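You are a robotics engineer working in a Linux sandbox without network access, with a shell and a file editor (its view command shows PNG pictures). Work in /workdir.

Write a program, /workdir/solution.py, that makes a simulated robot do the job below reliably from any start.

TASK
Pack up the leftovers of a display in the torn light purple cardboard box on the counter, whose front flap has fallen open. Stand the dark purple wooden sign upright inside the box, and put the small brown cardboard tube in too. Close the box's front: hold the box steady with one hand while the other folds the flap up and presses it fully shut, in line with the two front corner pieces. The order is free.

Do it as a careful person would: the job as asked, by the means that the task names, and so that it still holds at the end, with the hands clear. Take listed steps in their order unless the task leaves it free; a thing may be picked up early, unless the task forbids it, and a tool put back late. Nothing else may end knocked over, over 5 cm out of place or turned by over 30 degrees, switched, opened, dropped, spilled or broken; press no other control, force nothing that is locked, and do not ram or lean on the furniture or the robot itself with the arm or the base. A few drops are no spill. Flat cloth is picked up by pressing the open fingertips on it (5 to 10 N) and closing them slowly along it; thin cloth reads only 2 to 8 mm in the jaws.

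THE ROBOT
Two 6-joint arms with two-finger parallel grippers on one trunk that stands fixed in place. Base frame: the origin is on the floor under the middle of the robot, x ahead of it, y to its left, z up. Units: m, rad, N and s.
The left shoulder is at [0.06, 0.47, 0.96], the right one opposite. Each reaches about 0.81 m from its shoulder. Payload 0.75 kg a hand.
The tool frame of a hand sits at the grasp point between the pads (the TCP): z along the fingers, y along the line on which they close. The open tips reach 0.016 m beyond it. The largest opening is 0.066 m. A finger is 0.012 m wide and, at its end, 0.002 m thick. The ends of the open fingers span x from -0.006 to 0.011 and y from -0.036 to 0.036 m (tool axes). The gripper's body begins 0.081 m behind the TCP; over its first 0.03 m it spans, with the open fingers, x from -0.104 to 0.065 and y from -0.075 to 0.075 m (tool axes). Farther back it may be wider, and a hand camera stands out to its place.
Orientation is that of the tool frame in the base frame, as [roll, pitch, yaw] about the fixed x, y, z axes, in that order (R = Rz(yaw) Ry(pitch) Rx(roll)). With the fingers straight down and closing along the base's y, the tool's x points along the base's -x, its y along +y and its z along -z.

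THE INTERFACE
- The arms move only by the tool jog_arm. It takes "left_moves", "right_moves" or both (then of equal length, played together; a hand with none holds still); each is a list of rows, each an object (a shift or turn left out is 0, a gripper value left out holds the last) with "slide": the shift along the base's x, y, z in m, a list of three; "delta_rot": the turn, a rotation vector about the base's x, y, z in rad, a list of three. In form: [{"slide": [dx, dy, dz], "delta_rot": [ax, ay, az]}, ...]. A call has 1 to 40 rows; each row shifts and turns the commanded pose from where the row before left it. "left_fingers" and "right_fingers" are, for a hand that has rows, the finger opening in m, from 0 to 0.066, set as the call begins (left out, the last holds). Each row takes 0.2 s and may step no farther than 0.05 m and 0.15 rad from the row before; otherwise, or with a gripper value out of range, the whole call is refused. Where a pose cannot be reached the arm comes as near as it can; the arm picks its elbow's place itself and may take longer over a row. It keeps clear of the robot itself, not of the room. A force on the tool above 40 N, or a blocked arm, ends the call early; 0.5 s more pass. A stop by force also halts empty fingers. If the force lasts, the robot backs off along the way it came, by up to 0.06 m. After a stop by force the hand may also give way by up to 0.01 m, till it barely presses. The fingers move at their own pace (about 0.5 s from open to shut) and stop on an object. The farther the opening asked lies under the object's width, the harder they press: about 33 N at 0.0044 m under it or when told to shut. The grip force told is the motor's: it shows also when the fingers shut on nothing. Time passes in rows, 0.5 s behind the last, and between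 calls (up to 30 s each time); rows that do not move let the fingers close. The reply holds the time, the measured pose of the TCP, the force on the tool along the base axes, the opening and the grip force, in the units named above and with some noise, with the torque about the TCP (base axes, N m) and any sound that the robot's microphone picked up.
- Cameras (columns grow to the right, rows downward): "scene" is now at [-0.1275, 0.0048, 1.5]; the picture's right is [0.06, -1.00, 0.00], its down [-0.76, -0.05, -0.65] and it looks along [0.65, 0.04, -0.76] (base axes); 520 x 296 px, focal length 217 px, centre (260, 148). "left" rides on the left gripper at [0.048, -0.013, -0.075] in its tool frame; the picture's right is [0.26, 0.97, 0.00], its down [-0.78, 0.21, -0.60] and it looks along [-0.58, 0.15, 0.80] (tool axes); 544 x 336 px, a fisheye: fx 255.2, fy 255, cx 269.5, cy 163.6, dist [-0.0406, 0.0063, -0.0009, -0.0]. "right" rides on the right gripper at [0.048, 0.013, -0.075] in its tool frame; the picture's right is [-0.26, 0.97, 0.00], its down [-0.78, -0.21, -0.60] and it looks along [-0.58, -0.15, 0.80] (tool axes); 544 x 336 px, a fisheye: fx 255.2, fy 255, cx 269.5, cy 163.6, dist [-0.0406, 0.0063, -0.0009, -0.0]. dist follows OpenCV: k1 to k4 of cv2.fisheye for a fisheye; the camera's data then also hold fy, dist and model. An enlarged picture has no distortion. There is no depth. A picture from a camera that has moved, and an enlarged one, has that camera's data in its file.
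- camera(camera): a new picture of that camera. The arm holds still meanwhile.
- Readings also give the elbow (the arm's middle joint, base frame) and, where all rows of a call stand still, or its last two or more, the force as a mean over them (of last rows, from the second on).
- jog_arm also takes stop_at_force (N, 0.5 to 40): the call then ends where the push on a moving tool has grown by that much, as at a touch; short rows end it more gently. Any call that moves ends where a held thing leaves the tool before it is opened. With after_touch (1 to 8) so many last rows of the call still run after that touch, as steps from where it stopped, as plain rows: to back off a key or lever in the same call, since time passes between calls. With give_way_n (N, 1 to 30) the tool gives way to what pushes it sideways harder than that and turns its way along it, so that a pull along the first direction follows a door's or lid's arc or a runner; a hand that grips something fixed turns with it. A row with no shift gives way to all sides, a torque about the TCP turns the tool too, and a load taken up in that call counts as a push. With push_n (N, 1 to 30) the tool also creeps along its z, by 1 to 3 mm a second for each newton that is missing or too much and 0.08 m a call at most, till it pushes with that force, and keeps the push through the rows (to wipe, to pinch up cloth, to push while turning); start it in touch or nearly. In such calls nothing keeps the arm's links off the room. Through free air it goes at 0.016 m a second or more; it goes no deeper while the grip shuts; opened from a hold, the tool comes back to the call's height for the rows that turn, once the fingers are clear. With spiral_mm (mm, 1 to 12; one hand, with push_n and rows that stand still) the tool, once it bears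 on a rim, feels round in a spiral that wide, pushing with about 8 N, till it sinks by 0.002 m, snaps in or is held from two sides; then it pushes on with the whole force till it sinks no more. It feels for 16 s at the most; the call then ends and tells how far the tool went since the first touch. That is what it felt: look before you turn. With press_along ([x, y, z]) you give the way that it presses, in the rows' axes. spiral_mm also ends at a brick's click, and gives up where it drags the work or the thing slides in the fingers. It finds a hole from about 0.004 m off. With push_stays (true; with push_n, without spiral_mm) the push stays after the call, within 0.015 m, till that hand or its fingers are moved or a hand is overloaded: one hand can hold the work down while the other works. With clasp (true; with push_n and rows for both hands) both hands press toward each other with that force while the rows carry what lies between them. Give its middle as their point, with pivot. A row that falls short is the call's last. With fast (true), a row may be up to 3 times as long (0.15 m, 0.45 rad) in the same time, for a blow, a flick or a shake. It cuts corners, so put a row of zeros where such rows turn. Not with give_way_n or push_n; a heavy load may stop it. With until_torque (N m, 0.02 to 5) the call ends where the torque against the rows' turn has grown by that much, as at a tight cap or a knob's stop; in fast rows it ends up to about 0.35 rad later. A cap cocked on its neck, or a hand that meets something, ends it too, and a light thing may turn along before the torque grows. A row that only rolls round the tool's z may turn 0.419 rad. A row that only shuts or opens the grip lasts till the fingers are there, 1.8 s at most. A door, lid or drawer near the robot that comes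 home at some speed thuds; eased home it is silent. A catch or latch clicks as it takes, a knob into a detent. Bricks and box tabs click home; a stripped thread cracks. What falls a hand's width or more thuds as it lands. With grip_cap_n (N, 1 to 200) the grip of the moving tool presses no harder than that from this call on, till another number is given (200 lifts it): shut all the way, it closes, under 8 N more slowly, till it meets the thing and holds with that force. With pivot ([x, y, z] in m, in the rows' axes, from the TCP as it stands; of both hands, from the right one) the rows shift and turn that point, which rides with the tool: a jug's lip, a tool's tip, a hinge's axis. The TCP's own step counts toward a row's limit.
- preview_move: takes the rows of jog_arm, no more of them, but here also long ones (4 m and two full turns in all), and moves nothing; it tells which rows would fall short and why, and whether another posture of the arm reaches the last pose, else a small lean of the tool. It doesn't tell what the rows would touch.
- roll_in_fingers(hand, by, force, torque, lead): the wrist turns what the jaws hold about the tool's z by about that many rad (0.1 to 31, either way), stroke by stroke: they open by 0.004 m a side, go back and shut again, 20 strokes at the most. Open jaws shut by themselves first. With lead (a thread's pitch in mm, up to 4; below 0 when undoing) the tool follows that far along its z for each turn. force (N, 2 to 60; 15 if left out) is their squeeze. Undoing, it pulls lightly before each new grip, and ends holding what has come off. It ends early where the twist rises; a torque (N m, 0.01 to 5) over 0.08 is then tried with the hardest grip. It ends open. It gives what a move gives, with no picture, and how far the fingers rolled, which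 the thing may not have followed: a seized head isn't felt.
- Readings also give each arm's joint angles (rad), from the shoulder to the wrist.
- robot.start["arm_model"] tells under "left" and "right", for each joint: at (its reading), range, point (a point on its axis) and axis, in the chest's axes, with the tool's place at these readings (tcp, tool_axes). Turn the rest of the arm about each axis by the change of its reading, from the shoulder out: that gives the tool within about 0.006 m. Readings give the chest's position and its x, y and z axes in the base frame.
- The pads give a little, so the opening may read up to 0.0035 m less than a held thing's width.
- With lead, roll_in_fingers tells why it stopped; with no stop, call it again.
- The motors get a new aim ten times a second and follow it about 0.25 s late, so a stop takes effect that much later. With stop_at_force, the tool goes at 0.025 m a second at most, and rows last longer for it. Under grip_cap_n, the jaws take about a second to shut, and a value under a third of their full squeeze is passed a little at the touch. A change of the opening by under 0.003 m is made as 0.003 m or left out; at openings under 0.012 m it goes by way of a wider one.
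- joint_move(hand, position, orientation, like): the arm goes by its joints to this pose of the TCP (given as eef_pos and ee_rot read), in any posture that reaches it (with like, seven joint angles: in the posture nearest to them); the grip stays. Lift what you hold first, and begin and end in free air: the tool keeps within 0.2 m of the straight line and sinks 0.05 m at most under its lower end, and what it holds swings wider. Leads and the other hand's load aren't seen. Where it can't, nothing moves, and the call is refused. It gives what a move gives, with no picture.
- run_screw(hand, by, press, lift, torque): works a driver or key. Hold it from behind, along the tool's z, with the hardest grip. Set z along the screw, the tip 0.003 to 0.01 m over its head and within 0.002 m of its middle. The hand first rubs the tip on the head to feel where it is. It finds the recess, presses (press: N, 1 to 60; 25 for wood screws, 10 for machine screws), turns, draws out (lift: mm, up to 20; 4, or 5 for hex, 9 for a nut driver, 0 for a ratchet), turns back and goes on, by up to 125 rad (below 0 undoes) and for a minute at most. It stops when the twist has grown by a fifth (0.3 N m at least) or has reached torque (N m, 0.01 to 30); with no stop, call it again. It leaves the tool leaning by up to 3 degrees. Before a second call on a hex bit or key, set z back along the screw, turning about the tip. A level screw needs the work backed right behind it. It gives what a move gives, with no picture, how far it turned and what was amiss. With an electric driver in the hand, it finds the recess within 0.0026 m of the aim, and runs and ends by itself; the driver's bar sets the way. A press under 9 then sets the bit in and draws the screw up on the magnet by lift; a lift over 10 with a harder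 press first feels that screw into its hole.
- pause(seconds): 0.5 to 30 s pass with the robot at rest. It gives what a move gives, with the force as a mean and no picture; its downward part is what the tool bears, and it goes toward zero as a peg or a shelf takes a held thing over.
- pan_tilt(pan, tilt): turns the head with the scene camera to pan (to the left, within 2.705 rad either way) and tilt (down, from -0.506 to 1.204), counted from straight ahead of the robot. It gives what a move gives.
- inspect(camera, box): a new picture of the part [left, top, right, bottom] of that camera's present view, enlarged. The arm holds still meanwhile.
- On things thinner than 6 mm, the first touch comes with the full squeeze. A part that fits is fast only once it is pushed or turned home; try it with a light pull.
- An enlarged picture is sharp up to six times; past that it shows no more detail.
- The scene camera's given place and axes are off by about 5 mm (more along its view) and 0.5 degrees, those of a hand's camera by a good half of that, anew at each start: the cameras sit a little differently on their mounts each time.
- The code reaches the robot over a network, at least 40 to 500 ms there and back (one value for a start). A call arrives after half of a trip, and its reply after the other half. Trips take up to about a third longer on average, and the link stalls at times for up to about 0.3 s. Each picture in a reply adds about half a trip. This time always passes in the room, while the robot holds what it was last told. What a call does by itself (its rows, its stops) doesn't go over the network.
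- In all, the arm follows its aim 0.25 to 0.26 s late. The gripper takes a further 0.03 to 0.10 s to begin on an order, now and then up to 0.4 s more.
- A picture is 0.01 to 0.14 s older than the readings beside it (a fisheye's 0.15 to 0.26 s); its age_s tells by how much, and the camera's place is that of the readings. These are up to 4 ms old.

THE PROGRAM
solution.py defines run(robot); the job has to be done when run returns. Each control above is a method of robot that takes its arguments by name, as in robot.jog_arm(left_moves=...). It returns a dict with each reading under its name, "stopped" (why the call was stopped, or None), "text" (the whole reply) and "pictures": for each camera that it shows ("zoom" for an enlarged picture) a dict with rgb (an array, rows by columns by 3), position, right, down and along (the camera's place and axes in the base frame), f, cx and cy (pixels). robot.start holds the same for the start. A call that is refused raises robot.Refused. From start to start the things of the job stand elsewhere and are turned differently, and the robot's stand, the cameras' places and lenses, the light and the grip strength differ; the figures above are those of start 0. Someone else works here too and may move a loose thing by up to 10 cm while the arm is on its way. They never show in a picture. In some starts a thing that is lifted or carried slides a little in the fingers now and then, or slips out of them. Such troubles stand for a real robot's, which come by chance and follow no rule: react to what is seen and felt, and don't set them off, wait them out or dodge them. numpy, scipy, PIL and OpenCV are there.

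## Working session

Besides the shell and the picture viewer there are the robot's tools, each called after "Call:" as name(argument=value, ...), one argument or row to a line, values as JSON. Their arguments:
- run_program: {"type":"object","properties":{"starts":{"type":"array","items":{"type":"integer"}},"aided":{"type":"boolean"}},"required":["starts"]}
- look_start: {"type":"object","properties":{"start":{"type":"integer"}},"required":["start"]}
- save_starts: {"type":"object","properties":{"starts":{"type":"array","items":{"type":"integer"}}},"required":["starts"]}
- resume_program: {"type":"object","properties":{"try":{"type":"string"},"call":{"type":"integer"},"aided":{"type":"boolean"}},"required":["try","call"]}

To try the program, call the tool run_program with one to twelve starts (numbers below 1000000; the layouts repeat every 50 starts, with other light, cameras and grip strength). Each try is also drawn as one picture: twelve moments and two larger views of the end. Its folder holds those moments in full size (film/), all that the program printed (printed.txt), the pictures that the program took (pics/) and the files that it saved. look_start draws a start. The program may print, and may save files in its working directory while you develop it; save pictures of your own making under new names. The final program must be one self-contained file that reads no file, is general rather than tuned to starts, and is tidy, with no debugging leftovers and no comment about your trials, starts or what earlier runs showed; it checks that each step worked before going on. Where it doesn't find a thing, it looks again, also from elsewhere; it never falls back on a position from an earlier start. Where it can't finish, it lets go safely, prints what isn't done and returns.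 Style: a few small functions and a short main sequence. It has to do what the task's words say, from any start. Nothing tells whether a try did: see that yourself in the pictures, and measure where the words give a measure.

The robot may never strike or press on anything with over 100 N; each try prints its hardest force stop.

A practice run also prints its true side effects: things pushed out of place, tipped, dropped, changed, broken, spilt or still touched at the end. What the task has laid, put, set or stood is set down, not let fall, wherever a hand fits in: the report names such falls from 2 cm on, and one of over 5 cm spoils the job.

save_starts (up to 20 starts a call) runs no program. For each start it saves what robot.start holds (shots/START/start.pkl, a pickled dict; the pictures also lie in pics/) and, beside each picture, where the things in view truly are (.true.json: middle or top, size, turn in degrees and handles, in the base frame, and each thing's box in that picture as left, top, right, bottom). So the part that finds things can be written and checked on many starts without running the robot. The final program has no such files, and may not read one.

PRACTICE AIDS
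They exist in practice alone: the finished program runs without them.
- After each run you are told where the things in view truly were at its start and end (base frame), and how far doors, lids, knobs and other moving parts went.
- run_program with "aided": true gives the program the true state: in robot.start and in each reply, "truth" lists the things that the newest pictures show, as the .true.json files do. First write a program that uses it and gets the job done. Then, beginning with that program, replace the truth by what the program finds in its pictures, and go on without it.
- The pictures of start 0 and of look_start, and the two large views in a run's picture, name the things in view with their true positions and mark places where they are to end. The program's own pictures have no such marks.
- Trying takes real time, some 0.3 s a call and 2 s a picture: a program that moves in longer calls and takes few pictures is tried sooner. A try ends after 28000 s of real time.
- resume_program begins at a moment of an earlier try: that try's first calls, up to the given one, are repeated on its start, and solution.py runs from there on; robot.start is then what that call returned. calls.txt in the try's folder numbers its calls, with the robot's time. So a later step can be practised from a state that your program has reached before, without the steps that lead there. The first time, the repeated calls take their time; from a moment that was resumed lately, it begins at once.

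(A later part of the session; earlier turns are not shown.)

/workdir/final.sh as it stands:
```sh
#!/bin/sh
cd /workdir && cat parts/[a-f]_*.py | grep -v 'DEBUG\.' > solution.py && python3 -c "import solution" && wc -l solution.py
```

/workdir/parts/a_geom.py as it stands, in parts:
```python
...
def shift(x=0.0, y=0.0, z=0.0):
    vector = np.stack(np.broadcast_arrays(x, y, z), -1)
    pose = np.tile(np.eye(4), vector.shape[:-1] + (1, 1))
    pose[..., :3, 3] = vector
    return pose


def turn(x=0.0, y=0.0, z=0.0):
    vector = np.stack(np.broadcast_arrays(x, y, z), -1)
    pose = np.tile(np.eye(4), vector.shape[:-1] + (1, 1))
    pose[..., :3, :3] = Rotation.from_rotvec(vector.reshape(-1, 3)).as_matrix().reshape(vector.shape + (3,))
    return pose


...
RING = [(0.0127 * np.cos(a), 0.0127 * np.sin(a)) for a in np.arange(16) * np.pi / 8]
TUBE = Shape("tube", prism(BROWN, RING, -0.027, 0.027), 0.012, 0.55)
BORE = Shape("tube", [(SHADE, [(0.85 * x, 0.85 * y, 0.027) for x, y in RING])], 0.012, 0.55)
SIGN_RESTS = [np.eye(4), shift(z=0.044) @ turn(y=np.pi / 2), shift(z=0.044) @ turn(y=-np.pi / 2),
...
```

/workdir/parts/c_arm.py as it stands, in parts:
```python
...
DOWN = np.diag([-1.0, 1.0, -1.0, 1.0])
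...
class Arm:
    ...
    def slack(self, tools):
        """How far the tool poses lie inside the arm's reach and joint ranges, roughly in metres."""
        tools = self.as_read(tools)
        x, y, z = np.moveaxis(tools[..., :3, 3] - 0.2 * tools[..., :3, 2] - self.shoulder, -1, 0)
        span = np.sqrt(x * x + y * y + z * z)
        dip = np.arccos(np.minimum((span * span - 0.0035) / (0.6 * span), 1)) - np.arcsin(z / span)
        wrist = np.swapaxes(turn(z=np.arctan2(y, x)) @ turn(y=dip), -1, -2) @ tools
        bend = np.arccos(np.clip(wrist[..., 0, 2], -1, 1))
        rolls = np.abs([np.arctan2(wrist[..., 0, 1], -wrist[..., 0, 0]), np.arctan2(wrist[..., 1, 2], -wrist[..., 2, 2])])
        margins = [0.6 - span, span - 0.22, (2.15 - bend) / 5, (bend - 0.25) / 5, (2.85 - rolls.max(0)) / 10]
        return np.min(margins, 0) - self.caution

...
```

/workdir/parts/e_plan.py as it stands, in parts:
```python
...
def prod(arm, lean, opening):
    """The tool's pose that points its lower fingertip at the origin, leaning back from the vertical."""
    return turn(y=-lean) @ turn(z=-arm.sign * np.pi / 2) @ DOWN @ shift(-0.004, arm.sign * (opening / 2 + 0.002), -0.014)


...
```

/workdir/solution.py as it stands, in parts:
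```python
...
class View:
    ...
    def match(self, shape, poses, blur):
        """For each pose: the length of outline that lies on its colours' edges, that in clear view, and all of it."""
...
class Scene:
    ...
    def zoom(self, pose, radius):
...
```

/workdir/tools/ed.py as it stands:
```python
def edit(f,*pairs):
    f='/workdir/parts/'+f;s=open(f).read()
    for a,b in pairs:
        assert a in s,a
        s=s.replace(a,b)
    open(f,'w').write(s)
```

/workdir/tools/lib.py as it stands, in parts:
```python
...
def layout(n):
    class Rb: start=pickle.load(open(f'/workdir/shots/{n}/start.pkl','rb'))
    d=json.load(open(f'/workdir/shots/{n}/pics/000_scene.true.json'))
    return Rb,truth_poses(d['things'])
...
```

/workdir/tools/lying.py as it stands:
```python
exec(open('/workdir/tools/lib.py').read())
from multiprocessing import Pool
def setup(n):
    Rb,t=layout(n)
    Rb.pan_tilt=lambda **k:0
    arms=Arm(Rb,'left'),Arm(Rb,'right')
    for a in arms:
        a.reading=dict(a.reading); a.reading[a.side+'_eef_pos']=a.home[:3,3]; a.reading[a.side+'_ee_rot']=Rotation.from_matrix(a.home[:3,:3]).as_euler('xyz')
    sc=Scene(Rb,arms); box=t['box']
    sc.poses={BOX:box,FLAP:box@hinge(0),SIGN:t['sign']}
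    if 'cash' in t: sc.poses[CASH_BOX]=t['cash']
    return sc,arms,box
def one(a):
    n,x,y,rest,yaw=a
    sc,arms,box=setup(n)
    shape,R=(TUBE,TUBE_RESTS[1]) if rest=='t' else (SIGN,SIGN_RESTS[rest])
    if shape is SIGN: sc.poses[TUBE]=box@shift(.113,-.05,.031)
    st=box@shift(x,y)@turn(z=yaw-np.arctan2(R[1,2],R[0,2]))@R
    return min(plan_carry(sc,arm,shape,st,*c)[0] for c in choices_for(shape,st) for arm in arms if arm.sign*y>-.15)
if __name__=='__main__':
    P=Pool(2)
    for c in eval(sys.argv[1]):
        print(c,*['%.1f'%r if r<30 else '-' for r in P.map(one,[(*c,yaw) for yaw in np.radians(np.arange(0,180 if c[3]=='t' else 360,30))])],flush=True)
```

View /tmp/m.png

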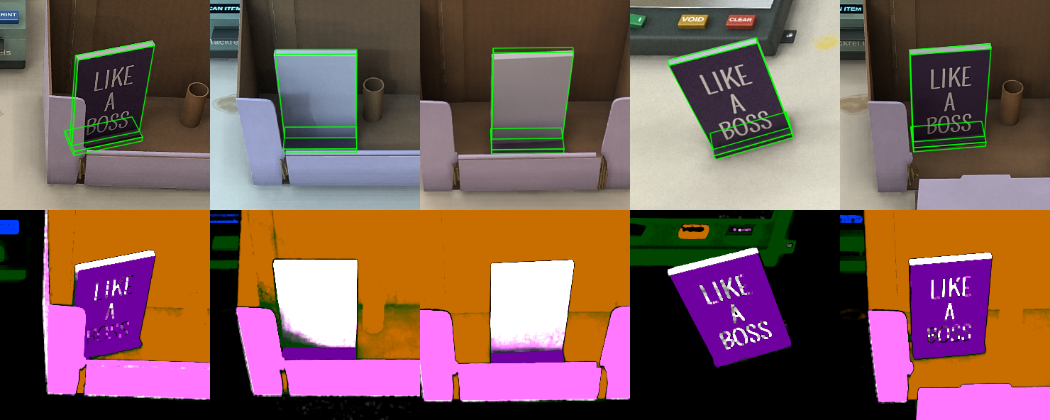

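```bash
cd /workdir && cat > /tmp/t.py <<'E'
exec(open('/workdir/tools/lib.py').read())
import re
D=[]
for f in sorted(glob.glob('/workdir/runs/02[1-6]*/log.txt')):
    run=f.split('/')[3];L=open(f).read().split('\n');_,t=layout(int(run[9:])%50);d={}
    for i,l in enumerate(L):
        if l.startswith('STEP sign') or l.startswith('SETB'): break
        m=re.match(r"PIC (\d+) confirm \[\('(\w+)', ([-\d.]+).*\] \[(.*)\]",l)
        if m and L[i-1].startswith('guess'): d[m[2]]=round(norm(np.array(m[4].split(),float)[:2]-1000*t[m[2]][:2,3]))
    D.append((max(d.values()),run,d))
print(sorted(D)[-4:])
E
python3 /tmp/t.py; rm -f cwd.txt; python3 - <<'E'
exec(open('tools/ed.py').read())
edit('a_geom.py',("for x, y in RING])], 0.012, 0.55)","for x, y in RING])], 0.012, 0.66)"))
edit('c_arm.py',("        rolls = np.abs([np.arctan2(wrist[..., 0, 1], -wrist[..., 0, 0]), np.arctan2(wrist[..., 1, 2], -wrist[..., 2, 2])])",
"        rolls = abs(np.arctan2([wrist[..., 0, 1], wrist[..., 1, 2]], [-wrist[..., 0, 0], -wrist[..., 2, 2]]))"))
edit('e_plan.py',("    return turn(y=-lean) @ turn(z=-arm.sign * np.pi / 2) @ DOWN @ shift(-0.004, arm.sign * (opening / 2 + 0.002), -0.014)",
"    tip = shift(0.004, -arm.sign * (opening / 2 + 0.002), 0.014)\n    return turn(y=-lean) @ turn(z=-arm.sign * np.pi / 2) @ DOWN @ inv(tip)"))
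E
sed -i 's/\b\(self\|arm\|holder\|pusher\)\.sign\b/\1.outward/g' parts/*.py tools/lying.py; ./final.sh; awk 'length>120' solution.py; grep -n -i -e debug -e truth -e "open(" -e trial -e "# .*start" solution.py; grep -B12 "SETBACK the left arm was" runs/026_start23013/log.txt | grep -v miss | cut -c1-100 | tail -9
```

```text
[(15, '022_start16', {'box': 11, 'sign': 15, 'tube': 6}), (16, '021_start27', {'box': 16, 'sign': 15, 'tube': 16}), (19, '023_start3', {'box': 16, 'sign': 14, 'tube': 19}), (19, '024_start128', {'box': 19, 'sign': 14, 'tube': 19})]
904 solution.py
504:    def in_the_open(self, view, poses):
 118.1 l 7 at [462.5 203.5 113.1] F [-8.8, 5.2, -0.3] w 0.0082 33.0
 119.3 l 3 at [463.8 203.9 122.6] F [0.2, -0.3, -10.7] w 0.0082 33.4
 120.3 l 2 at [464.8 203.8 136.3] F [4.2, -1.5, -7.4] w 0.0082 33.2
PIC 25 confirm [('box', 0.57, 1.43)] [346.1 -66.4 860. ] -15
strayed box 0
PLAN sign left 1.86 [99  7 10  8] [58 26 14] [87 64] 42
 124.2 l 7 at [345.5 235.7 155.9] F [11.2, -8.5, -1.0] w 0.008 33.5
 126.2 l 15 at [319.3 154.1 171.9] F [-3.2, 5.1, -3.4] w 0.0 25.6 stopped in row 5 (left hand): the 
SETBACK the left arm was stopped: stopped in row 5 (left hand): the held thing left the tool; the co
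```

Call:
run_program(
  starts=[40,41,42,43,44,45,46,47,48,49],
)

```text
start 40: the program ran to its end; ended at 267 s after 173 calls; force stops 0; side effects: none; picture: runs/027_start40/film.png
truly, at the start (base frame, m): desk sign middle [0.441, 0.241, 0.93], turned -80.0 degrees; torn display box top [0.452, -0.041, 0.864], turned -95.0 degrees; spent label core middle [0.28, -0.272, 0.887], turned -155.0 degrees; torn display box middle [0.45, -0.041, 0.945], turned -95.0 degrees; torn box flap middle [0.345, -0.041, 0.869], turned to 0.4 degrees (shut 88.0, open 0.0); price checker switch middle [0.506, 0.488, 0.899], turned to 12.0 degrees (shut -12.0, open 12.0); void key middle [0.506, 0.41, 0.898], slid to -0.0 (shut 0.0, open 0.003); clear key middle [0.506, 0.35, 0.898], slid to -0.0 (shut 0.0, open 0.003); cash box lid middle [0.587, -0.33, 0.95], turned to -0.0 degrees (shut 0.0, open 105.0); mint swirl lid middle [0.55, 0.615, 0.883], turned -90.0 degrees; cash box middle [0.59, -0.33, 0.897], turned -90.0 degrees; lemon swirl lid middle [0.55, 0.69, 0.883], turned -90.0 degrees
truly, at the end (base frame, m): desk sign middle [0.456, -0.049, 0.934], turned -94.0 degrees; torn display box top [0.459, -0.031, 0.864], turned -97.0 degrees; torn display box middle [0.456, -0.031, 0.945], turned -97.0 degrees; torn box flap middle [0.388, -0.029, 0.893], turned to 88.0 degrees (shut 88.0, open 0.0); clear key middle [0.506, 0.35, 0.898], slid to -0.0 (shut 0.0, open 0.003); void key middle [0.506, 0.41, 0.898], slid to -0.0 (shut 0.0, open 0.003); price checker switch middle [0.506, 0.488, 0.899], turned to 12.0 degrees (shut -12.0, open 12.0); cash box lid middle [0.587, -0.33, 0.95], turned to -0.0 degrees (shut 0.0, open 105.0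); cash box middle [0.59, -0.33, 0.897], turned -90.0 degrees
truly, parts that move: torn box flap turns from 88 (shut) to 0 (open) degrees: 0.4 at the start, 0.1 to 88 on the way, 88 at the end; price checker switch turns from -12 (shut) to 12 (open) degrees: 12 at the start, 12 to 12 on the way, 12 at the end; void key slides from 0 (shut) to 3 (open) mm: -0 at the start, -0 to -0 on the way, -0 at the end; clear key slides from 0 (shut) to 3 (open) mm: -0 at the start, -0 to -0 on the way, -0 at the end; cash box lid turns from 0 (shut) to 105 (open) degrees: -0 at the start, -0 to -0 on the way, -0 at the end; cash box key turns from 0 (shut) to 90 (open) degrees: 0 at the start, 0 to 0 on the way, 0 at the end; top supply chest drawer slides from 0 (shut) to 615 (open) mm: 0 at the start, 0 to 0 on the way, 0 at the end; second supply chest drawer slides from 0 (shut) to 615 (open) mm: 0 at the start, 0 to 0 on the way, 0 at the end

start 41: the program ran to its end; ended at 316 s after 178 calls; force stops 0; side effects: none; picture: runs/027_start41/film.png
truly, at the start (base frame, m): desk sign middle [0.463, 0.215, 0.93], turned 25.0 degrees; torn display box top [0.447, 0.007, 0.864], turned -89.0 degrees; spent label core middle [0.343, -0.324, 0.887], turned -109.0 degrees; torn display box middle [0.445, 0.007, 0.945], turned -89.0 degrees; torn box flap middle [0.341, -0.003, 0.869], turned to 0.3 degrees (shut 88.0, open 0.0); price checker switch middle [0.506, 0.488, 0.899], turned to 12.0 degrees (shut -12.0, open 12.0); void key middle [0.506, 0.41, 0.898], slid to -0.0 (shut 0.0, open 0.003); clear key middle [0.506, 0.35, 0.898], slid to -0.0 (shut 0.0, open 0.003); cash box lid middle [0.587, -0.33, 0.95], turned to -0.0 degrees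 (shut 0.0, open 105.0); mint swirl lid middle [0.55, 0.615, 0.883], turned -90.0 degrees; mint lip balm tester middle [0.55, 0.615, 0.866], turned -90.0 degrees; cash box middle [0.59, -0.33, 0.897], turned -90.0 degrees; lemon swirl lid middle [0.55, 0.69, 0.883], turned -90.0 degrees; lemon lip balm tester middle [0.55, 0.69, 0.866], turned -90.0 degrees
truly, at the end (base frame, m): desk sign middle [0.475, 0.05, 0.935], turned -79.0 degrees; torn display box top [0.457, 0.009, 0.864], turned -91.0 degrees; spent label core middle [0.492, -0.022, 0.892], turned -80.0 degrees; torn display box middle [0.455, 0.009, 0.945], turned -91.0 degrees; torn box flap middle [0.386, 0.003, 0.893], turned to 88.0 degrees (shut 88.0, open 0.0); clear key middle [0.506, 0.35, 0.898], slid to -0.0 (shut 0.0, open 0.003); void key middle [0.506, 0.41, 0.898], slid to -0.0 (shut 0.0, open 0.003); price checker switch middle [0.506, 0.488, 0.899], turned to 12.0 degrees (shut -12.0, open 12.0); cash box lid middle [0.587, -0.33, 0.95], turned to -0.0 degrees (shut 0.0, open 105.0); cash box middle [0.59, -0.33, 0.897], turned -90.0 degrees; mint swirl lid middle [0.55, 0.615, 0.883], turned -90.0 degrees
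truly, parts that move: torn box flap turns from 88 (shut) to 0 (open) degrees: 0.3 at the start, 0.3 to 88 on the way, 88 at the end; price checker switch turns from -12 (shut) to 12 (open) degrees: 12 at the start, 12 to 12 on the way, 12 at the end; void key slides from 0 (shut) to 3 (open) mm: -0 at the start, -0 to -0 on the way, -0 at the end; clear key slides from 0 (shut) to 3 (open) mm: -0 at the start, -0 to -0 on the way, -0 at the end; cash box lid turns from 0 (shut) to 105 (open) degrees: -0 at the start, -0 to -0 on the way, -0 at the end; cash box key turns from 0 (shut) to 90 (open) degrees: 0 at the start, 0 to 0 on the way, 0 at the end; top supply chest drawer slides from 0 (shut) to 615 (open) mm: 0 at the start, 0 to 0 on the way, 0 at the end; second supply chest drawer slides from 0 (shut) to 615 (open) mm: 0 at the start, 0 to 0 on the way, 0 at the end

start 42: the program ran to its end; ended at 320 s after 175 calls; force stops 0; side effects: none; picture: runs/027_start42/film.png
truly, at the start (base frame, m): desk sign middle [0.337, 0.276, 0.93], turned -72.0 degrees; torn display box top [0.431, 0.0, 0.864], turned -90.0 degrees; spent label core middle [0.342, -0.242, 0.887], turned 60.0 degrees; torn display box middle [0.429, 0.0, 0.945], turned -90.0 degrees; torn box flap middle [0.325, -0.008, 0.869], turned to 0.3 degrees (shut 88.0, open 0.0); price checker switch middle [0.506, 0.488, 0.899], turned to 12.0 degrees (shut -12.0, open 12.0); cash box key middle [0.522, -0.33, 0.946], turned to 0.0 degrees (shut 0.0, open 90.0); void key middle [0.506, 0.41, 0.898], slid to -0.0 (shut 0.0, open 0.003); clear key middle [0.506, 0.35, 0.898], slid to -0.0 (shut 0.0, open 0.003); cash box lid middle [0.587, -0.33, 0.95], turned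 to -0.0 degrees (shut 0.0, open 105.0); mint swirl lid middle [0.55, 0.615, 0.883], turned -90.0 degrees; mint lip balm tester middle [0.55, 0.615, 0.866], turned -90.0 degrees; cash box middle [0.59, -0.33, 0.897], turned -90.0 degrees; lemon swirl lid middle [0.55, 0.69, 0.883], turned -90.0 degrees; lemon lip balm tester middle [0.55, 0.69, 0.866], turned -90.0 degrees
truly, at the end (base frame, m): desk sign middle [0.455, 0.045, 0.934], turned -100.0 degrees; torn display box top [0.452, 0.0, 0.864], turned -91.0 degrees; spent label core middle [0.484, -0.023, 0.892], turned 98.0 degrees; torn display box middle [0.449, 0.0, 0.945], turned -91.0 degrees; torn box flap middle [0.381, -0.005, 0.893], turned to 88.0 degrees (shut 88.0, open 0.0); clear key middle [0.506, 0.35, 0.898], slid to -0.0 (shut 0.0, open 0.003); void key middle [0.506, 0.41, 0.898], slid to -0.0 (shut 0.0, open 0.003); price checker switch middle [0.506, 0.488, 0.899], turned to 12.0 degrees (shut -12.0, open 12.0); cash box lid middle [0.587, -0.33, 0.95], turned to -0.0 degrees (shut 0.0, open 105.0); cash box middle [0.59, -0.33, 0.897], turned -90.0 degrees
truly, parts that move: torn box flap turns from 88 (shut) to 0 (open) degrees: 0.3 at the start, -0 to 88 on the way, 88 at the end; price checker switch turns from -12 (shut) to 12 (open) degrees: 12 at the start, 12 to 12 on the way, 12 at the end; cash box key turns from 0 (shut) to 90 (open) degrees: 0 at the start, 0 to 0 on the way, 0 at the end; void key slides from 0 (shut) to 3 (open) mm: -0 at the start, -0 to -0 on the way, -0 at the end; clear key slides from 0 (shut) to 3 (open) mm: -0 at the start, -0 to -0 on the way, -0 at the end; cash box lid turns from 0 (shut) to 105 (open) degrees: -0 at the start, -0 to -0 on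 the way, -0 at the end; top supply chest drawer slides from 0 (shut) to 615 (open) mm: 0 at the start, 0 to 0 on the way, 0 at the end; second supply chest drawer slides from 0 (shut) to 615 (open) mm: 0 at the start, 0 to 0 on the way, 0 at the end

start 43: the program ran to its end; ended at 275 s after 173 calls; force stops 0; side effects: none; picture: runs/027_start43/film.png
truly, at the start (base frame, m): desk sign middle [0.351, 0.243, 0.93], turned -123.0 degrees; torn display box top [0.416, -0.056, 0.864], turned -100.0 degrees; spent label core middle [0.389, -0.288, 0.887], turned -110.0 degrees; torn display box middle [0.414, -0.056, 0.945], turned -100.0 degrees; torn box flap middle [0.31, -0.045, 0.869], turned to 0.3 degrees (shut 88.0, open 0.0); price checker switch middle [0.506, 0.437, 0.899], turned to 12.0 degrees (shut -12.0, open 12.0); void key middle [0.506, 0.36, 0.898], slid to -0.0 (shut 0.0, open 0.003); clear key middle [0.506, 0.3, 0.898], slid to -0.0 (shut 0.0, open 0.003); mint swirl lid middle [0.55, 0.565, 0.883], turned -90.0 degrees; mint lip balm tester middle [0.55, 0.565, 0.866], turned -90.0 degrees; lemon swirl lid middle [0.55, 0.64, 0.883], turned -90.0 degrees; lemon lip balm tester middle [0.55, 0.64, 0.866], turned -90.0 degrees; cash box lid middle [0.587, -0.38, 0.95], turned to -0.0 degrees (shut 0.0, open 105.0)
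truly, at the end (base frame, m): desk sign middle [0.465, -0.018, 0.934], turned -93.0 degrees; torn display box top [0.431, -0.051, 0.864], turned -104.0 degrees; spent label core middle [0.459, -0.095, 0.892], turned -116.0 degrees; torn display box middle [0.43, -0.05, 0.945], turned -104.0 degrees; torn box flap middle [0.361, -0.04, 0.894], turned to 88.0 degrees (shut 88.0, open 0.0); void key middle [0.506, 0.36, 0.898], slid to -0.0 (shut 0.0, open 0.003); clear key middle [0.506, 0.3, 0.898], slid to -0.0 (shut 0.0, open 0.003); price checker switch middle [0.506, 0.437, 0.899], turned to 12.0 degrees (shut -12.0, open 12.0); cash box lid middle [0.587, -0.38, 0.95], turned to -0.0 degrees (shut 0.0, open 105.0); cash box middle [0.59, -0.38, 0.897], turned -90.0 degrees; mint swirl lid middle [0.55, 0.565, 0.883], turned -90.0 degrees; mint lip balm tester middle [0.55, 0.565, 0.866], turned -90.0 degrees
truly, parts that move: torn box flap turns from 88 (shut) to 0 (open) degrees: 0.3 at the start, 0.3 to 88 on the way, 88 at the end; price checker switch turns from -12 (shut) to 12 (open) degrees: 12 at the start, 12 to 12 on the way, 12 at the end; void key slides from 0 (shut) to 3 (open) mm: -0 at the start, -0 to -0 on the way, -0 at the end; clear key slides from 0 (shut) to 3 (open) mm: -0 at the start, -0 to -0 on the way, -0 at the end; cash box lid turns from 0 (shut) to 105 (open) degrees: -0 at the start, -0 to -0 on the way, -0 at the end; cash box key turns from 0 (shut) to 90 (open) degrees: 0 at the start, 0 to 0 on the way, 0 at the end; top supply chest drawer slides from 0 (shut) to 615 (open) mm: 0 at the start, 0 to 0 on the way, 0 at the end; second supply chest drawer slides from 0 (shut) to 615 (open) mm: 0 at the start, 0 to 0 on the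 way, 0 at the end

start 44: the program ran to its end; ended at 272 s after 170 calls; force stops 0; side effects: none; picture: runs/027_start44/film.png
truly, at the start (base frame, m): desk sign middle [0.368, 0.087, 0.93], turned -31.0 degrees; torn display box top [0.436, -0.116, 0.864], turned -88.0 degrees; spent label core middle [0.342, -0.326, 0.887], turned -142.0 degrees; torn display box middle [0.434, -0.116, 0.945], turned -88.0 degrees; torn box flap middle [0.33, -0.127, 0.869], turned to 0.3 degrees (shut 88.0, open 0.0); price checker switch middle [0.506, 0.387, 0.899], turned to 12.0 degrees (shut -12.0, open 12.0); void key middle [0.506, 0.31, 0.898], slid to -0.0 (shut 0.0, open 0.003); mint swirl lid middle [0.55, 0.515, 0.883], turned -90.0 degrees; mint lip balm tester middle [0.55, 0.515, 0.866], turned -90.0 degrees; lemon swirl lid middle [0.55, 0.59, 0.883], turned -90.0 degrees; clear key middle [0.506, 0.25, 0.898], slid to -0.0 (shut 0.0, open 0.003); lemon lip balm tester middle [0.55, 0.59, 0.866], turned -90.0 degrees; cash box key middle [0.522, -0.43, 0.946], turned to 0.0 degrees (shut 0.0, open 90.0); mint lip balm middle [0.55, 0.705, 0.877], turned -85.0 degrees
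truly, at the end (base frame, m): desk sign middle [0.444, -0.079, 0.934], turned -79.0 degrees; torn display box top [0.449, -0.116, 0.864], turned -89.0 degrees; spent label core middle [0.483, -0.164, 0.892], turned -145.0 degrees; torn display box middle [0.447, -0.116, 0.945], turned -89.0 degrees; torn box flap middle [0.378, -0.124, 0.893], turned to 88.0 degrees (shut 88.0, open 0.0); cash box key middle [0.522, -0.43, 0.946], turned to 0.0 degrees (shut 0.0, open 90.0); price checker switch middle [0.506, 0.387, 0.899], turned to 12.0 degrees (shut -12.0, open 12.0); void key middle [0.506, 0.31, 0.898], slid to -0.0 (shut 0.0, open 0.003); clear key middle [0.506, 0.25, 0.898], slid to -0.0 (shut 0.0, open 0.003); cash box lid middle [0.587, -0.43, 0.95], turned to -0.0 degrees (shut 0.0, open 105.0); mint swirl lid middle [0.55, 0.515, 0.883], turned -90.0 degrees; cash box middle [0.59, -0.43, 0.897], turned -90.0 degrees; mint lip balm tester middle [0.55, 0.515, 0.866], turned -90.0 degrees; lemon swirl lid middle [0.55, 0.59, 0.883], turned -90.0 degrees
truly, parts that move: torn box flap turns from 88 (shut) to 0 (open) degrees: 0.3 at the start, 0.1 to 88 on the way, 88 at the end; price checker switch turns from -12 (shut) to 12 (open) degrees: 12 at the start, 12 to 12 on the way, 12 at the end; void key slides from 0 (shut) to 3 (open) mm: -0 at the start, -0 to -0 on the way, -0 at the end; clear key slides from 0 (shut) to 3 (open) mm: -0 at the start, -0 to -0 on the way, -0 at the end; cash box key turns from 0 (shut) to 90 (open) degrees: 0 at the start, 0 to 0 on the way, 0 at the end; cash box lid turns from 0 (shut) to 105 (open) degrees: -0 at the start, -0 to -0 on the way, -0 at the end; top supply chest drawer slides from 0 (shut) to 615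 (open) mm: 0 at the start, 0 to 0 on the way, 0 at the end; second supply chest drawer slides from 0 (shut) to 615 (open) mm: 0 at the start, 0 to 0 on the way, 0 at the end

start 45: the program ran to its end; ended at 285 s after 171 calls; force stops 0; side effects: none; picture: runs/027_start45/film.png
truly, at the start (base frame, m): desk sign middle [0.379, 0.251, 0.93], turned 118.0 degrees; torn display box top [0.481, -0.05, 0.864], turned -90.0 degrees; spent label core middle [0.425, -0.391, 0.887], turned -18.0 degrees; torn display box middle [0.479, -0.05, 0.945], turned -90.0 degrees; torn box flap middle [0.375, -0.058, 0.869], turned to 0.3 degrees (shut 88.0, open 0.0); price checker switch middle [0.556, 0.437, 0.899], turned to 12.0 degrees (shut -12.0, open 12.0); void key middle [0.556, 0.36, 0.898], slid to -0.0 (shut 0.0, open 0.003); clear key middle [0.556, 0.3, 0.898], slid to -0.0 (shut 0.0, open 0.003); mint swirl lid middle [0.6, 0.565, 0.883], turned -90.0 degrees; cash box key middle [0.572, -0.38, 0.946], turned to 0.0 degrees (shut 0.0, open 90.0); mint lip balm tester middle [0.6, 0.565, 0.866], turned -90.0 degrees; lemon swirl lid middle [0.6, 0.64, 0.883], turned -90.0 degrees
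truly, at the end (base frame, m): desk sign middle [0.488, -0.006, 0.934], turned 106.0 degrees; torn display box top [0.489, -0.047, 0.864], turned -90.0 degrees; spent label core middle [0.522, -0.082, 0.892], turned 10.0 degrees; torn display box middle [0.486, -0.047, 0.945], turned -90.0 degrees; torn box flap middle [0.418, -0.054, 0.893], turned to 88.0 degrees (shut 88.0, open 0.0); void key middle [0.556, 0.36, 0.898], slid to -0.0 (shut 0.0, open 0.003); clear key middle [0.556, 0.3, 0.898], slid to -0.0 (shut 0.0, open 0.003); price checker switch middle [0.556, 0.437, 0.899], turned to 12.0 degrees (shut -12.0, open 12.0); cash box lid middle [0.637, -0.38, 0.95], turned to -0.0 degrees (shut 0.0, open 105.0)
truly, parts that move: torn box flap turns from 88 (shut) to 0 (open) degrees: 0.3 at the start, 0.1 to 88 on the way, 88 at the end; price checker switch turns from -12 (shut) to 12 (open) degrees: 12 at the start, 12 to 12 on the way, 12 at the end; void key slides from 0 (shut) to 3 (open) mm: -0 at the start, -0 to -0 on the way, -0 at the end; clear key slides from 0 (shut) to 3 (open) mm: -0 at the start, -0 to -0 on the way, -0 at the end; cash box key turns from 0 (shut) to 90 (open) degrees: 0 at the start, 0 to 0 on the way, 0 at the end; cash box lid turns from 0 (shut) to 105 (open) degrees: -0 at the start, -0 to -0 on the way, -0 at the end; top supply chest drawer slides from 0 (shut) to 615 (open) mm: 0 at the start, 0 to 0 on the way, 0 at the end; second supply chest drawer slides from 0 (shut) to 615 (open) mm: 0 at the start, 0 to 0 on the way, 0 at the end

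start 46: the program ran to its end; ended at 317 s after 176 calls; force stops 0; side effects: none; picture: runs/027_start46/film.png
truly, at the start (base frame, m): desk sign middle [0.343, 0.16, 0.93], turned -14.0 degrees; torn display box top [0.431, -0.05, 0.864], turned -90.0 degrees; spent label core middle [0.235, -0.204, 0.887], turned 77.0 degrees; torn display box middle [0.429, -0.05, 0.945], turned -90.0 degrees; torn box flap middle [0.325, -0.058, 0.869], turned to 0.3 degrees (shut 88.0, open 0.0); price checker switch middle [0.506, 0.438, 0.899], turned to 12.0 degrees (shut -12.0, open 12.0); void key middle [0.506, 0.36, 0.898], slid to -0.0 (shut 0.0, open 0.003); clear key middle [0.506, 0.3, 0.898], slid to -0.0 (shut 0.0, open 0.003); mint swirl lid middle [0.55, 0.565, 0.883], turned -90.0 degrees; mint lip balm tester middle [0.55, 0.565, 0.866], turned -90.0 degrees; cash box key middle [0.522, -0.38, 0.946], turned to 0.0 degrees (shut 0.0, open 90.0); lemon swirl lid middle [0.55, 0.64, 0.883], turned -90.0 degrees; lemon lip balm tester middle [0.55, 0.64, 0.866], turned -90.0 degrees; cash box lid middle [0.587, -0.38, 0.95], turned to -0.0 degrees (shut 0.0, open 105.0)
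truly, at the end (base frame, m): desk sign middle [0.458, 0.008, 0.934], turned -82.0 degrees; torn display box top [0.433, -0.047, 0.864], turned -89.0 degrees; spent label core middle [0.469, -0.08, 0.892], turned 85.0 degrees; torn display box middle [0.432, -0.046, 0.945], turned -89.0 degrees; torn box flap middle [0.363, -0.054, 0.894], turned to 88.0 degrees (shut 88.0, open 0.0); void key middle [0.506, 0.36, 0.898], slid to -0.0 (shut 0.0, open 0.003); clear key middle [0.506, 0.3, 0.898], slid to -0.0 (shut 0.0, open 0.003); price checker switch middle [0.506, 0.438, 0.899], turned to 12.0 degrees (shut -12.0, open 12.0); cash box lid middle [0.587, -0.38, 0.95], turned to -0.0 degrees (shut 0.0, open 105.0); cash box middle [0.59, -0.38, 0.897], turned -90.0 degrees; mint swirl lid middle [0.55, 0.565, 0.883], turned -90.0 degrees; mint lip balm tester middle [0.55, 0.565, 0.866], turned -90.0 degrees
truly, parts that move: torn box flap turns from 88 (shut) to 0 (open) degrees: 0.3 at the start, 0.1 to 88 on the way, 88 at the end; price checker switch turns from -12 (shut) to 12 (open) degrees: 12 at the start, 12 to 12 on the way, 12 at the end; void key slides from 0 (shut) to 3 (open) mm: -0 at the start, -0 to -0 on the way, -0 at the end; clear key slides from 0 (shut) to 3 (open) mm: -0 at the start, -0 to -0 on the way, -0 at the end; cash box key turns from 0 (shut) to 90 (open) degrees: 0 at the start, 0 to 0 on the way, 0 at the end; cash box lid turns from 0 (shut) to 105 (open) degrees: -0 at the start, -0 to -0 on the way, -0 at the end; top supply chest drawer slides from 0 (shut) to 615 (open) mm: 0 at the start, 0 to 0 on the way, 0 at the end; second supply chest drawer slides from 0 (shut) to 615 (open) mm: 0 at the start, 0 to 0 on the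 way, 0 at the end

start 47: the program ran to its end; ended at 274 s after 175 calls; force stops 0; side effects: none; picture: runs/027_start47/film.png
truly, at the start (base frame, m): desk sign middle [0.458, 0.308, 0.93], turned 94.0 degrees; torn display box top [0.481, 0.0, 0.864], turned -90.0 degrees; spent label core middle [0.473, -0.27, 0.887], turned 132.0 degrees; torn display box middle [0.479, 0.0, 0.945], turned -90.0 degrees; torn box flap middle [0.375, -0.008, 0.869], turned to 0.3 degrees (shut 88.0, open 0.0); price checker switch middle [0.556, 0.488, 0.899], turned to 12.0 degrees (shut -12.0, open 12.0); void key middle [0.556, 0.41, 0.898], slid to -0.0 (shut 0.0, open 0.003); clear key middle [0.556, 0.35, 0.898], slid to -0.0 (shut 0.0, open 0.003); cash box lid middle [0.637, -0.33, 0.95], turned to -0.0 degrees (shut 0.0, open 105.0); mint swirl lid middle [0.6, 0.615, 0.883], turned -90.0 degrees
truly, at the end (base frame, m): desk sign middle [0.475, 0.047, 0.934], turned 92.0 degrees; torn display box top [0.49, 0.008, 0.864], turned -91.0 degrees; spent label core middle [0.521, -0.016, 0.892], turned 156.0 degrees; torn display box middle [0.488, 0.008, 0.945], turned -91.0 degrees; torn box flap middle [0.419, 0.003, 0.893], turned to 88.0 degrees (shut 88.0, open 0.0); clear key middle [0.556, 0.35, 0.898], slid to -0.0 (shut 0.0, open 0.003); void key middle [0.556, 0.41, 0.898], slid to -0.0 (shut 0.0, open 0.003); price checker switch middle [0.556, 0.488, 0.899], turned to 12.0 degrees (shut -12.0, open 12.0); cash box lid middle [0.637, -0.33, 0.95], turned to -0.0 degrees (shut 0.0, open 105.0)
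truly, parts that move: torn box flap turns from 88 (shut) to 0 (open) degrees: 0.3 at the start, 0.2 to 88 on the way, 88 at the end; price checker switch turns from -12 (shut) to 12 (open) degrees: 12 at the start, 12 to 12 on the way, 12 at the end; void key slides from 0 (shut) to 3 (open) mm: -0 at the start, -0 to -0 on the way, -0 at the end; clear key slides from 0 (shut) to 3 (open) mm: -0 at the start, -0 to -0 on the way, -0 at the end; cash box lid turns from 0 (shut) to 105 (open) degrees: -0 at the start, -0 to -0 on the way, -0 at the end; cash box key turns from 0 (shut) to 90 (open) degrees: 0 at the start, 0 to 0 on the way, 0 at the end; top supply chest drawer slides from 0 (shut) to 615 (open) mm: 0 at the start, 0 to 0 on the way, 0 at the end; print key slides from 0 (shut) to 3 (open) mm: -0 at the start, -0 to -0 on the way, -0 at the end

start 48: the program ran to its end; ended at 267 s after 169 calls; force stops 0; side effects: none; picture: runs/027_start48/film.png
truly, at the start (base frame, m): desk sign middle [0.365, 0.199, 0.93], turned 110.0 degrees; torn display box top [0.481, 0.0, 0.864], turned -90.0 degrees; spent label core middle [0.321, -0.334, 0.887], turned 157.0 degrees; torn display box middle [0.479, 0.0, 0.945], turned -90.0 degrees; torn box flap middle [0.375, -0.008, 0.869], turned to 0.3 degrees (shut 88.0, open 0.0); price checker switch middle [0.556, 0.488, 0.899], turned to 12.0 degrees (shut -12.0, open 12.0); void key middle [0.556, 0.41, 0.898], slid to -0.0 (shut 0.0, open 0.003); clear key middle [0.556, 0.35, 0.898], slid to -0.0 (shut 0.0, open 0.003); cash box lid middle [0.637, -0.33, 0.95], turned to -0.0 degrees (shut 0.0, open 105.0); mint swirl lid middle [0.6, 0.615, 0.883], turned -90.0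 degrees; mint lip balm tester middle [0.6, 0.615, 0.866], turned -90.0 degrees
truly, at the end (base frame, m): desk sign middle [0.48, 0.027, 0.934], turned 91.0 degrees; torn display box top [0.486, -0.001, 0.864], turned -90.0 degrees; spent label core middle [0.519, -0.025, 0.892], turned -155.0 degrees; torn display box middle [0.484, -0.001, 0.945], turned -90.0 degrees; torn box flap middle [0.415, -0.008, 0.893], turned to 88.0 degrees (shut 88.0, open 0.0); clear key middle [0.556, 0.35, 0.898], slid to -0.0 (shut 0.0, open 0.003); void key middle [0.556, 0.41, 0.898], slid to -0.0 (shut 0.0, open 0.003); price checker switch middle [0.556, 0.488, 0.899], turned to 12.0 degrees (shut -12.0, open 12.0); cash box lid middle [0.637, -0.33, 0.95], turned to -0.0 degrees (shut 0.0, open 105.0); cash box middle [0.64, -0.33, 0.897], turned -90.0 degrees
truly, parts that move: torn box flap turns from 88 (shut) to 0 (open) degrees: 0.3 at the start, 0.3 to 88 on the way, 88 at the end; price checker switch turns from -12 (shut) to 12 (open) degrees: 12 at the start, 12 to 12 on the way, 12 at the end; void key slides from 0 (shut) to 3 (open) mm: -0 at the start, -0 to -0 on the way, -0 at the end; clear key slides from 0 (shut) to 3 (open) mm: -0 at the start, -0 to -0 on the way, -0 at the end; cash box lid turns from 0 (shut) to 105 (open) degrees: -0 at the start, -0 to -0 on the way, -0 at the end; cash box key turns from 0 (shut) to 90 (open) degrees: 0 at the start, 0 to 0 on the way, 0 at the end; top supply chest drawer slides from 0 (shut) to 615 (open) mm: 0 at the start, 0 to 0 on the way, 0 at the end; second supply chest drawer slides from 0 (shut) to 615 (open) mm: 0 at the start, 0 to 0 on the way, 0 at the end

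start 49: the program ran to its end; ended at 288 s after 193 calls; force stops 0; side effects: none; picture: runs/027_start49/film.png
truly, at the start (base frame, m): desk sign middle [0.441, 0.178, 0.93], turned -31.0 degrees; torn display box top [0.481, -0.05, 0.864], turned -90.0 degrees; spent label core middle [0.321, -0.227, 0.887], turned 9.0 degrees; torn display box middle [0.479, -0.05, 0.945], turned -90.0 degrees; torn box flap middle [0.375, -0.058, 0.869], turned to 0.3 degrees (shut 88.0, open 0.0); cash box key middle [0.572, -0.38, 0.946], turned to 0.0 degrees (shut 0.0, open 90.0); price checker switch middle [0.556, 0.438, 0.899], turned to 12.0 degrees (shut -12.0, open 12.0); void key middle [0.556, 0.36, 0.898], slid to -0.0 (shut 0.0, open 0.003); clear key middle [0.556, 0.3, 0.898], slid to -0.0 (shut 0.0, open 0.003); cash box lid middle [0.637, -0.38, 0.95], turned to -0.0 degrees (shut 0.0, open 105.0); mint swirl lid middle [0.6, 0.565, 0.883], turned -90.0 degrees; mint lip balm tester middle [0.6, 0.565, 0.866], turned -90.0 degrees; lemon swirl lid middle [0.6, 0.64, 0.883], turned -90.0 degrees; cash box middle [0.64, -0.38, 0.897], turned -90.0 degrees
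truly, at the end (base frame, m): desk sign middle [0.483, -0.022, 0.934], turned -82.0 degrees; torn display box top [0.488, -0.052, 0.864], turned -90.0 degrees; spent label core middle [0.524, -0.103, 0.892], turned 36.0 degrees; torn display box middle [0.485, -0.052, 0.945], turned -90.0 degrees; torn box flap middle [0.417, -0.058, 0.893], turned to 88.0 degrees (shut 88.0, open 0.0); void key middle [0.556, 0.36, 0.898], slid to -0.0 (shut 0.0, open 0.003); clear key middle [0.556, 0.3, 0.898], slid to -0.0 (shut 0.0, open 0.003); price checker switch middle [0.556, 0.438, 0.899], turned to 12.0 degrees (shut -12.0, open 12.0); cash box lid middle [0.637, -0.38, 0.95], turned to -0.0 degrees (shut 0.0, open 105.0); cash box middle [0.64, -0.38, 0.897], turned -90.0 degrees
truly, parts that move: torn box flap turns from 88 (shut) to 0 (open) degrees: 0.3 at the start, 0.1 to 88 on the way, 88 at the end; cash box key turns from 0 (shut) to 90 (open) degrees: 0 at the start, 0 to 0 on the way, 0 at the end; price checker switch turns from -12 (shut) to 12 (open) degrees: 12 at the start, 12 to 12 on the way, 12 at the end; void key slides from 0 (shut) to 3 (open) mm: -0 at the start, -0 to -0 on the way, -0 at the end; clear key slides from 0 (shut) to 3 (open) mm: -0 at the start, -0 to -0 on the way, -0 at the end; cash box lid turns from 0 (shut) to 105 (open) degrees: -0 at the start, -0 to -0 on the way, -0 at the end; top supply chest drawer slides from 0 (shut) to 615 (open) mm: 0 at the start, 0 to 0 on the way, 0 at the end; print key slides from 0 (shut) to 3 (open) mm: -0 at the start, -0 to -0 on the way, -0 at the end
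Setback: the left arm was stopped: stopped in row 6 (left hand): the held thing left the tool; the commanded pose is now the measured one
```

```bash
cd /workdir && cp solution.py /tmp/solution_027.py && python3 - <<'E'
import cv2,numpy as np,glob
o=[]
def t(f,s):
    im=cv2.resize(cv2.imread(f),(300,171),interpolation=cv2.INTER_AREA);cv2.putText(im,s,(4,16),0,.55,(0,0,255),2);return im
for s in range(40,50): o.append(t(sorted(glob.glob(f'runs/027_start{s}/pics/*zoom.png'))[-1],str(s)))
fs=sorted(glob.glob('runs/027_start40/pics/*zoom.png'))
sq=[i for i,f in enumerate(fs) if len(set(cv2.imread(f).shape[:2]))==1]
o.append(t(fs[sq[5]-1],'40 before sign'));o.append(t(fs[sq[-2]],'40 holder cam'))
cv2.imwrite('/tmp/m.png',np.vstack([np.hstack(o[i:i+4]) for i in(0,4,8)]))
E
```

```text
(no output)
```

View /tmp/m.png

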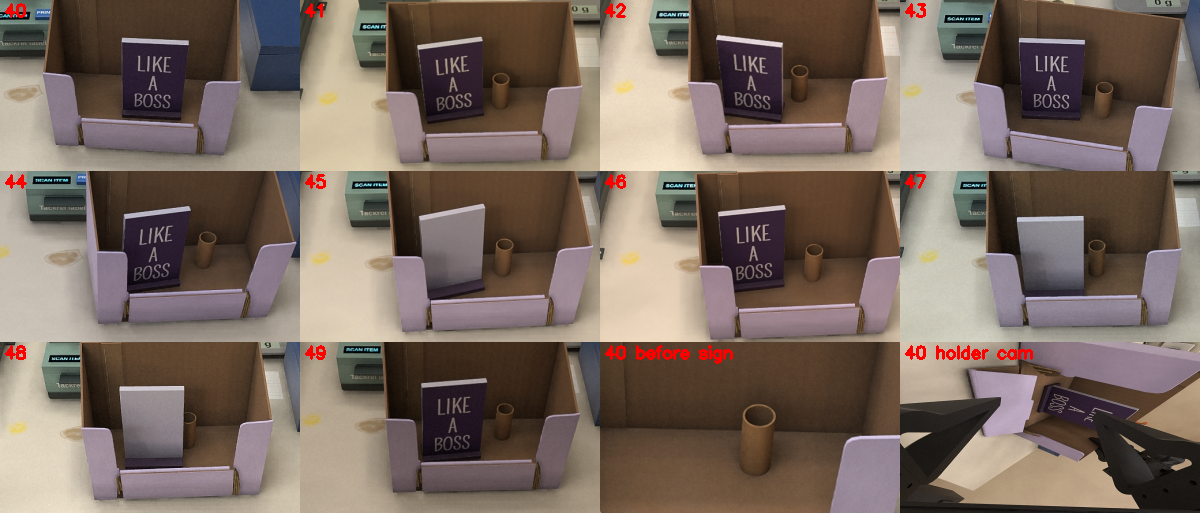

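```bash
cd /workdir && python3 - <<'E'
import cv2,numpy as np,glob
fs=sorted(glob.glob('runs/027_start40/pics/*zoom.png'))
sq=[f for f in fs if len(set(cv2.imread(f).shape[:2]))==1]
cv2.imwrite('/tmp/m.png',np.hstack([cv2.resize(cv2.imread(sq[i]),(380,380),interpolation=cv2.INTER_AREA) for i in(-3,-1)]))
E
cmp solution.py /tmp/solution_027.py && echo same; grep -n "#" solution.py | cut -c1-110; tail -12 solution.py; cat runs/027_start4*/printed.txt
```

```text
same
20:# ---------------------------------------------------------------- geometry
69:# ---------------------------------------------------------------- what things look like
128:# The box's frame lies on the counter in the middle of the flap's hinge; x points into the box.
148:# ---------------------------------------------------------------- seeing
274:# ---------------------------------------------------------------- the arms
410:# ---------------------------------------------------------------- the scene
554:# ---------------------------------------------------------------- planning
704:# ---------------------------------------------------------------- packing
708:GRASPS = {TUBE: (0.0245, 10), SIGN: (0.0075, 200)}  # width in the jaws, squeeze
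793:# ---------------------------------------------------------------- shutting the flap
854:# ---------------------------------------------------------------- the job
    return scene.in_place(shape)


def run(robot):
    scene = Scene(robot, (Arm(robot, "left"), Arm(robot, "right")))
    take_stock(robot, scene)
    tube_left_out = not see_through(robot, scene, TUBE, pack, TUBE) and TUBE in scene.poses
    if see_through(robot, scene, SIGN, pack, SIGN) and not tube_left_out:
        see_through(robot, scene, FLAP, shut_flap)
    for shape, state in (TUBE, "in the box"), (SIGN, "standing in the box"), (FLAP, "shut"):
        if not scene.in_place(shape):
            print(f"Not done: the {shape.name} is not seen {state}")
Setback: the left arm was stopped: stopped in row 6 (left hand): the held thing left the tool; the commanded pose is now the measured one
```

View /tmp/m.png

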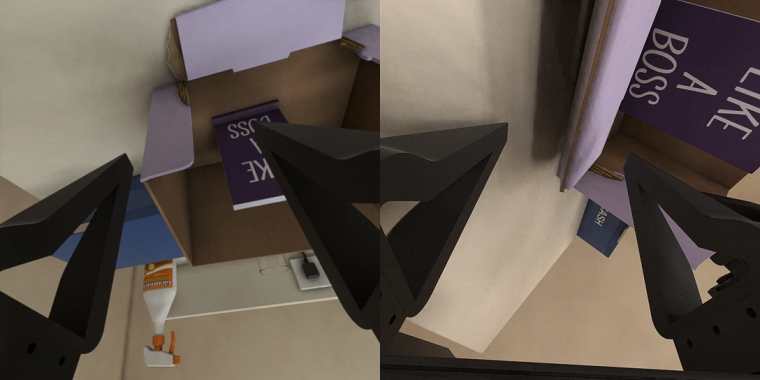

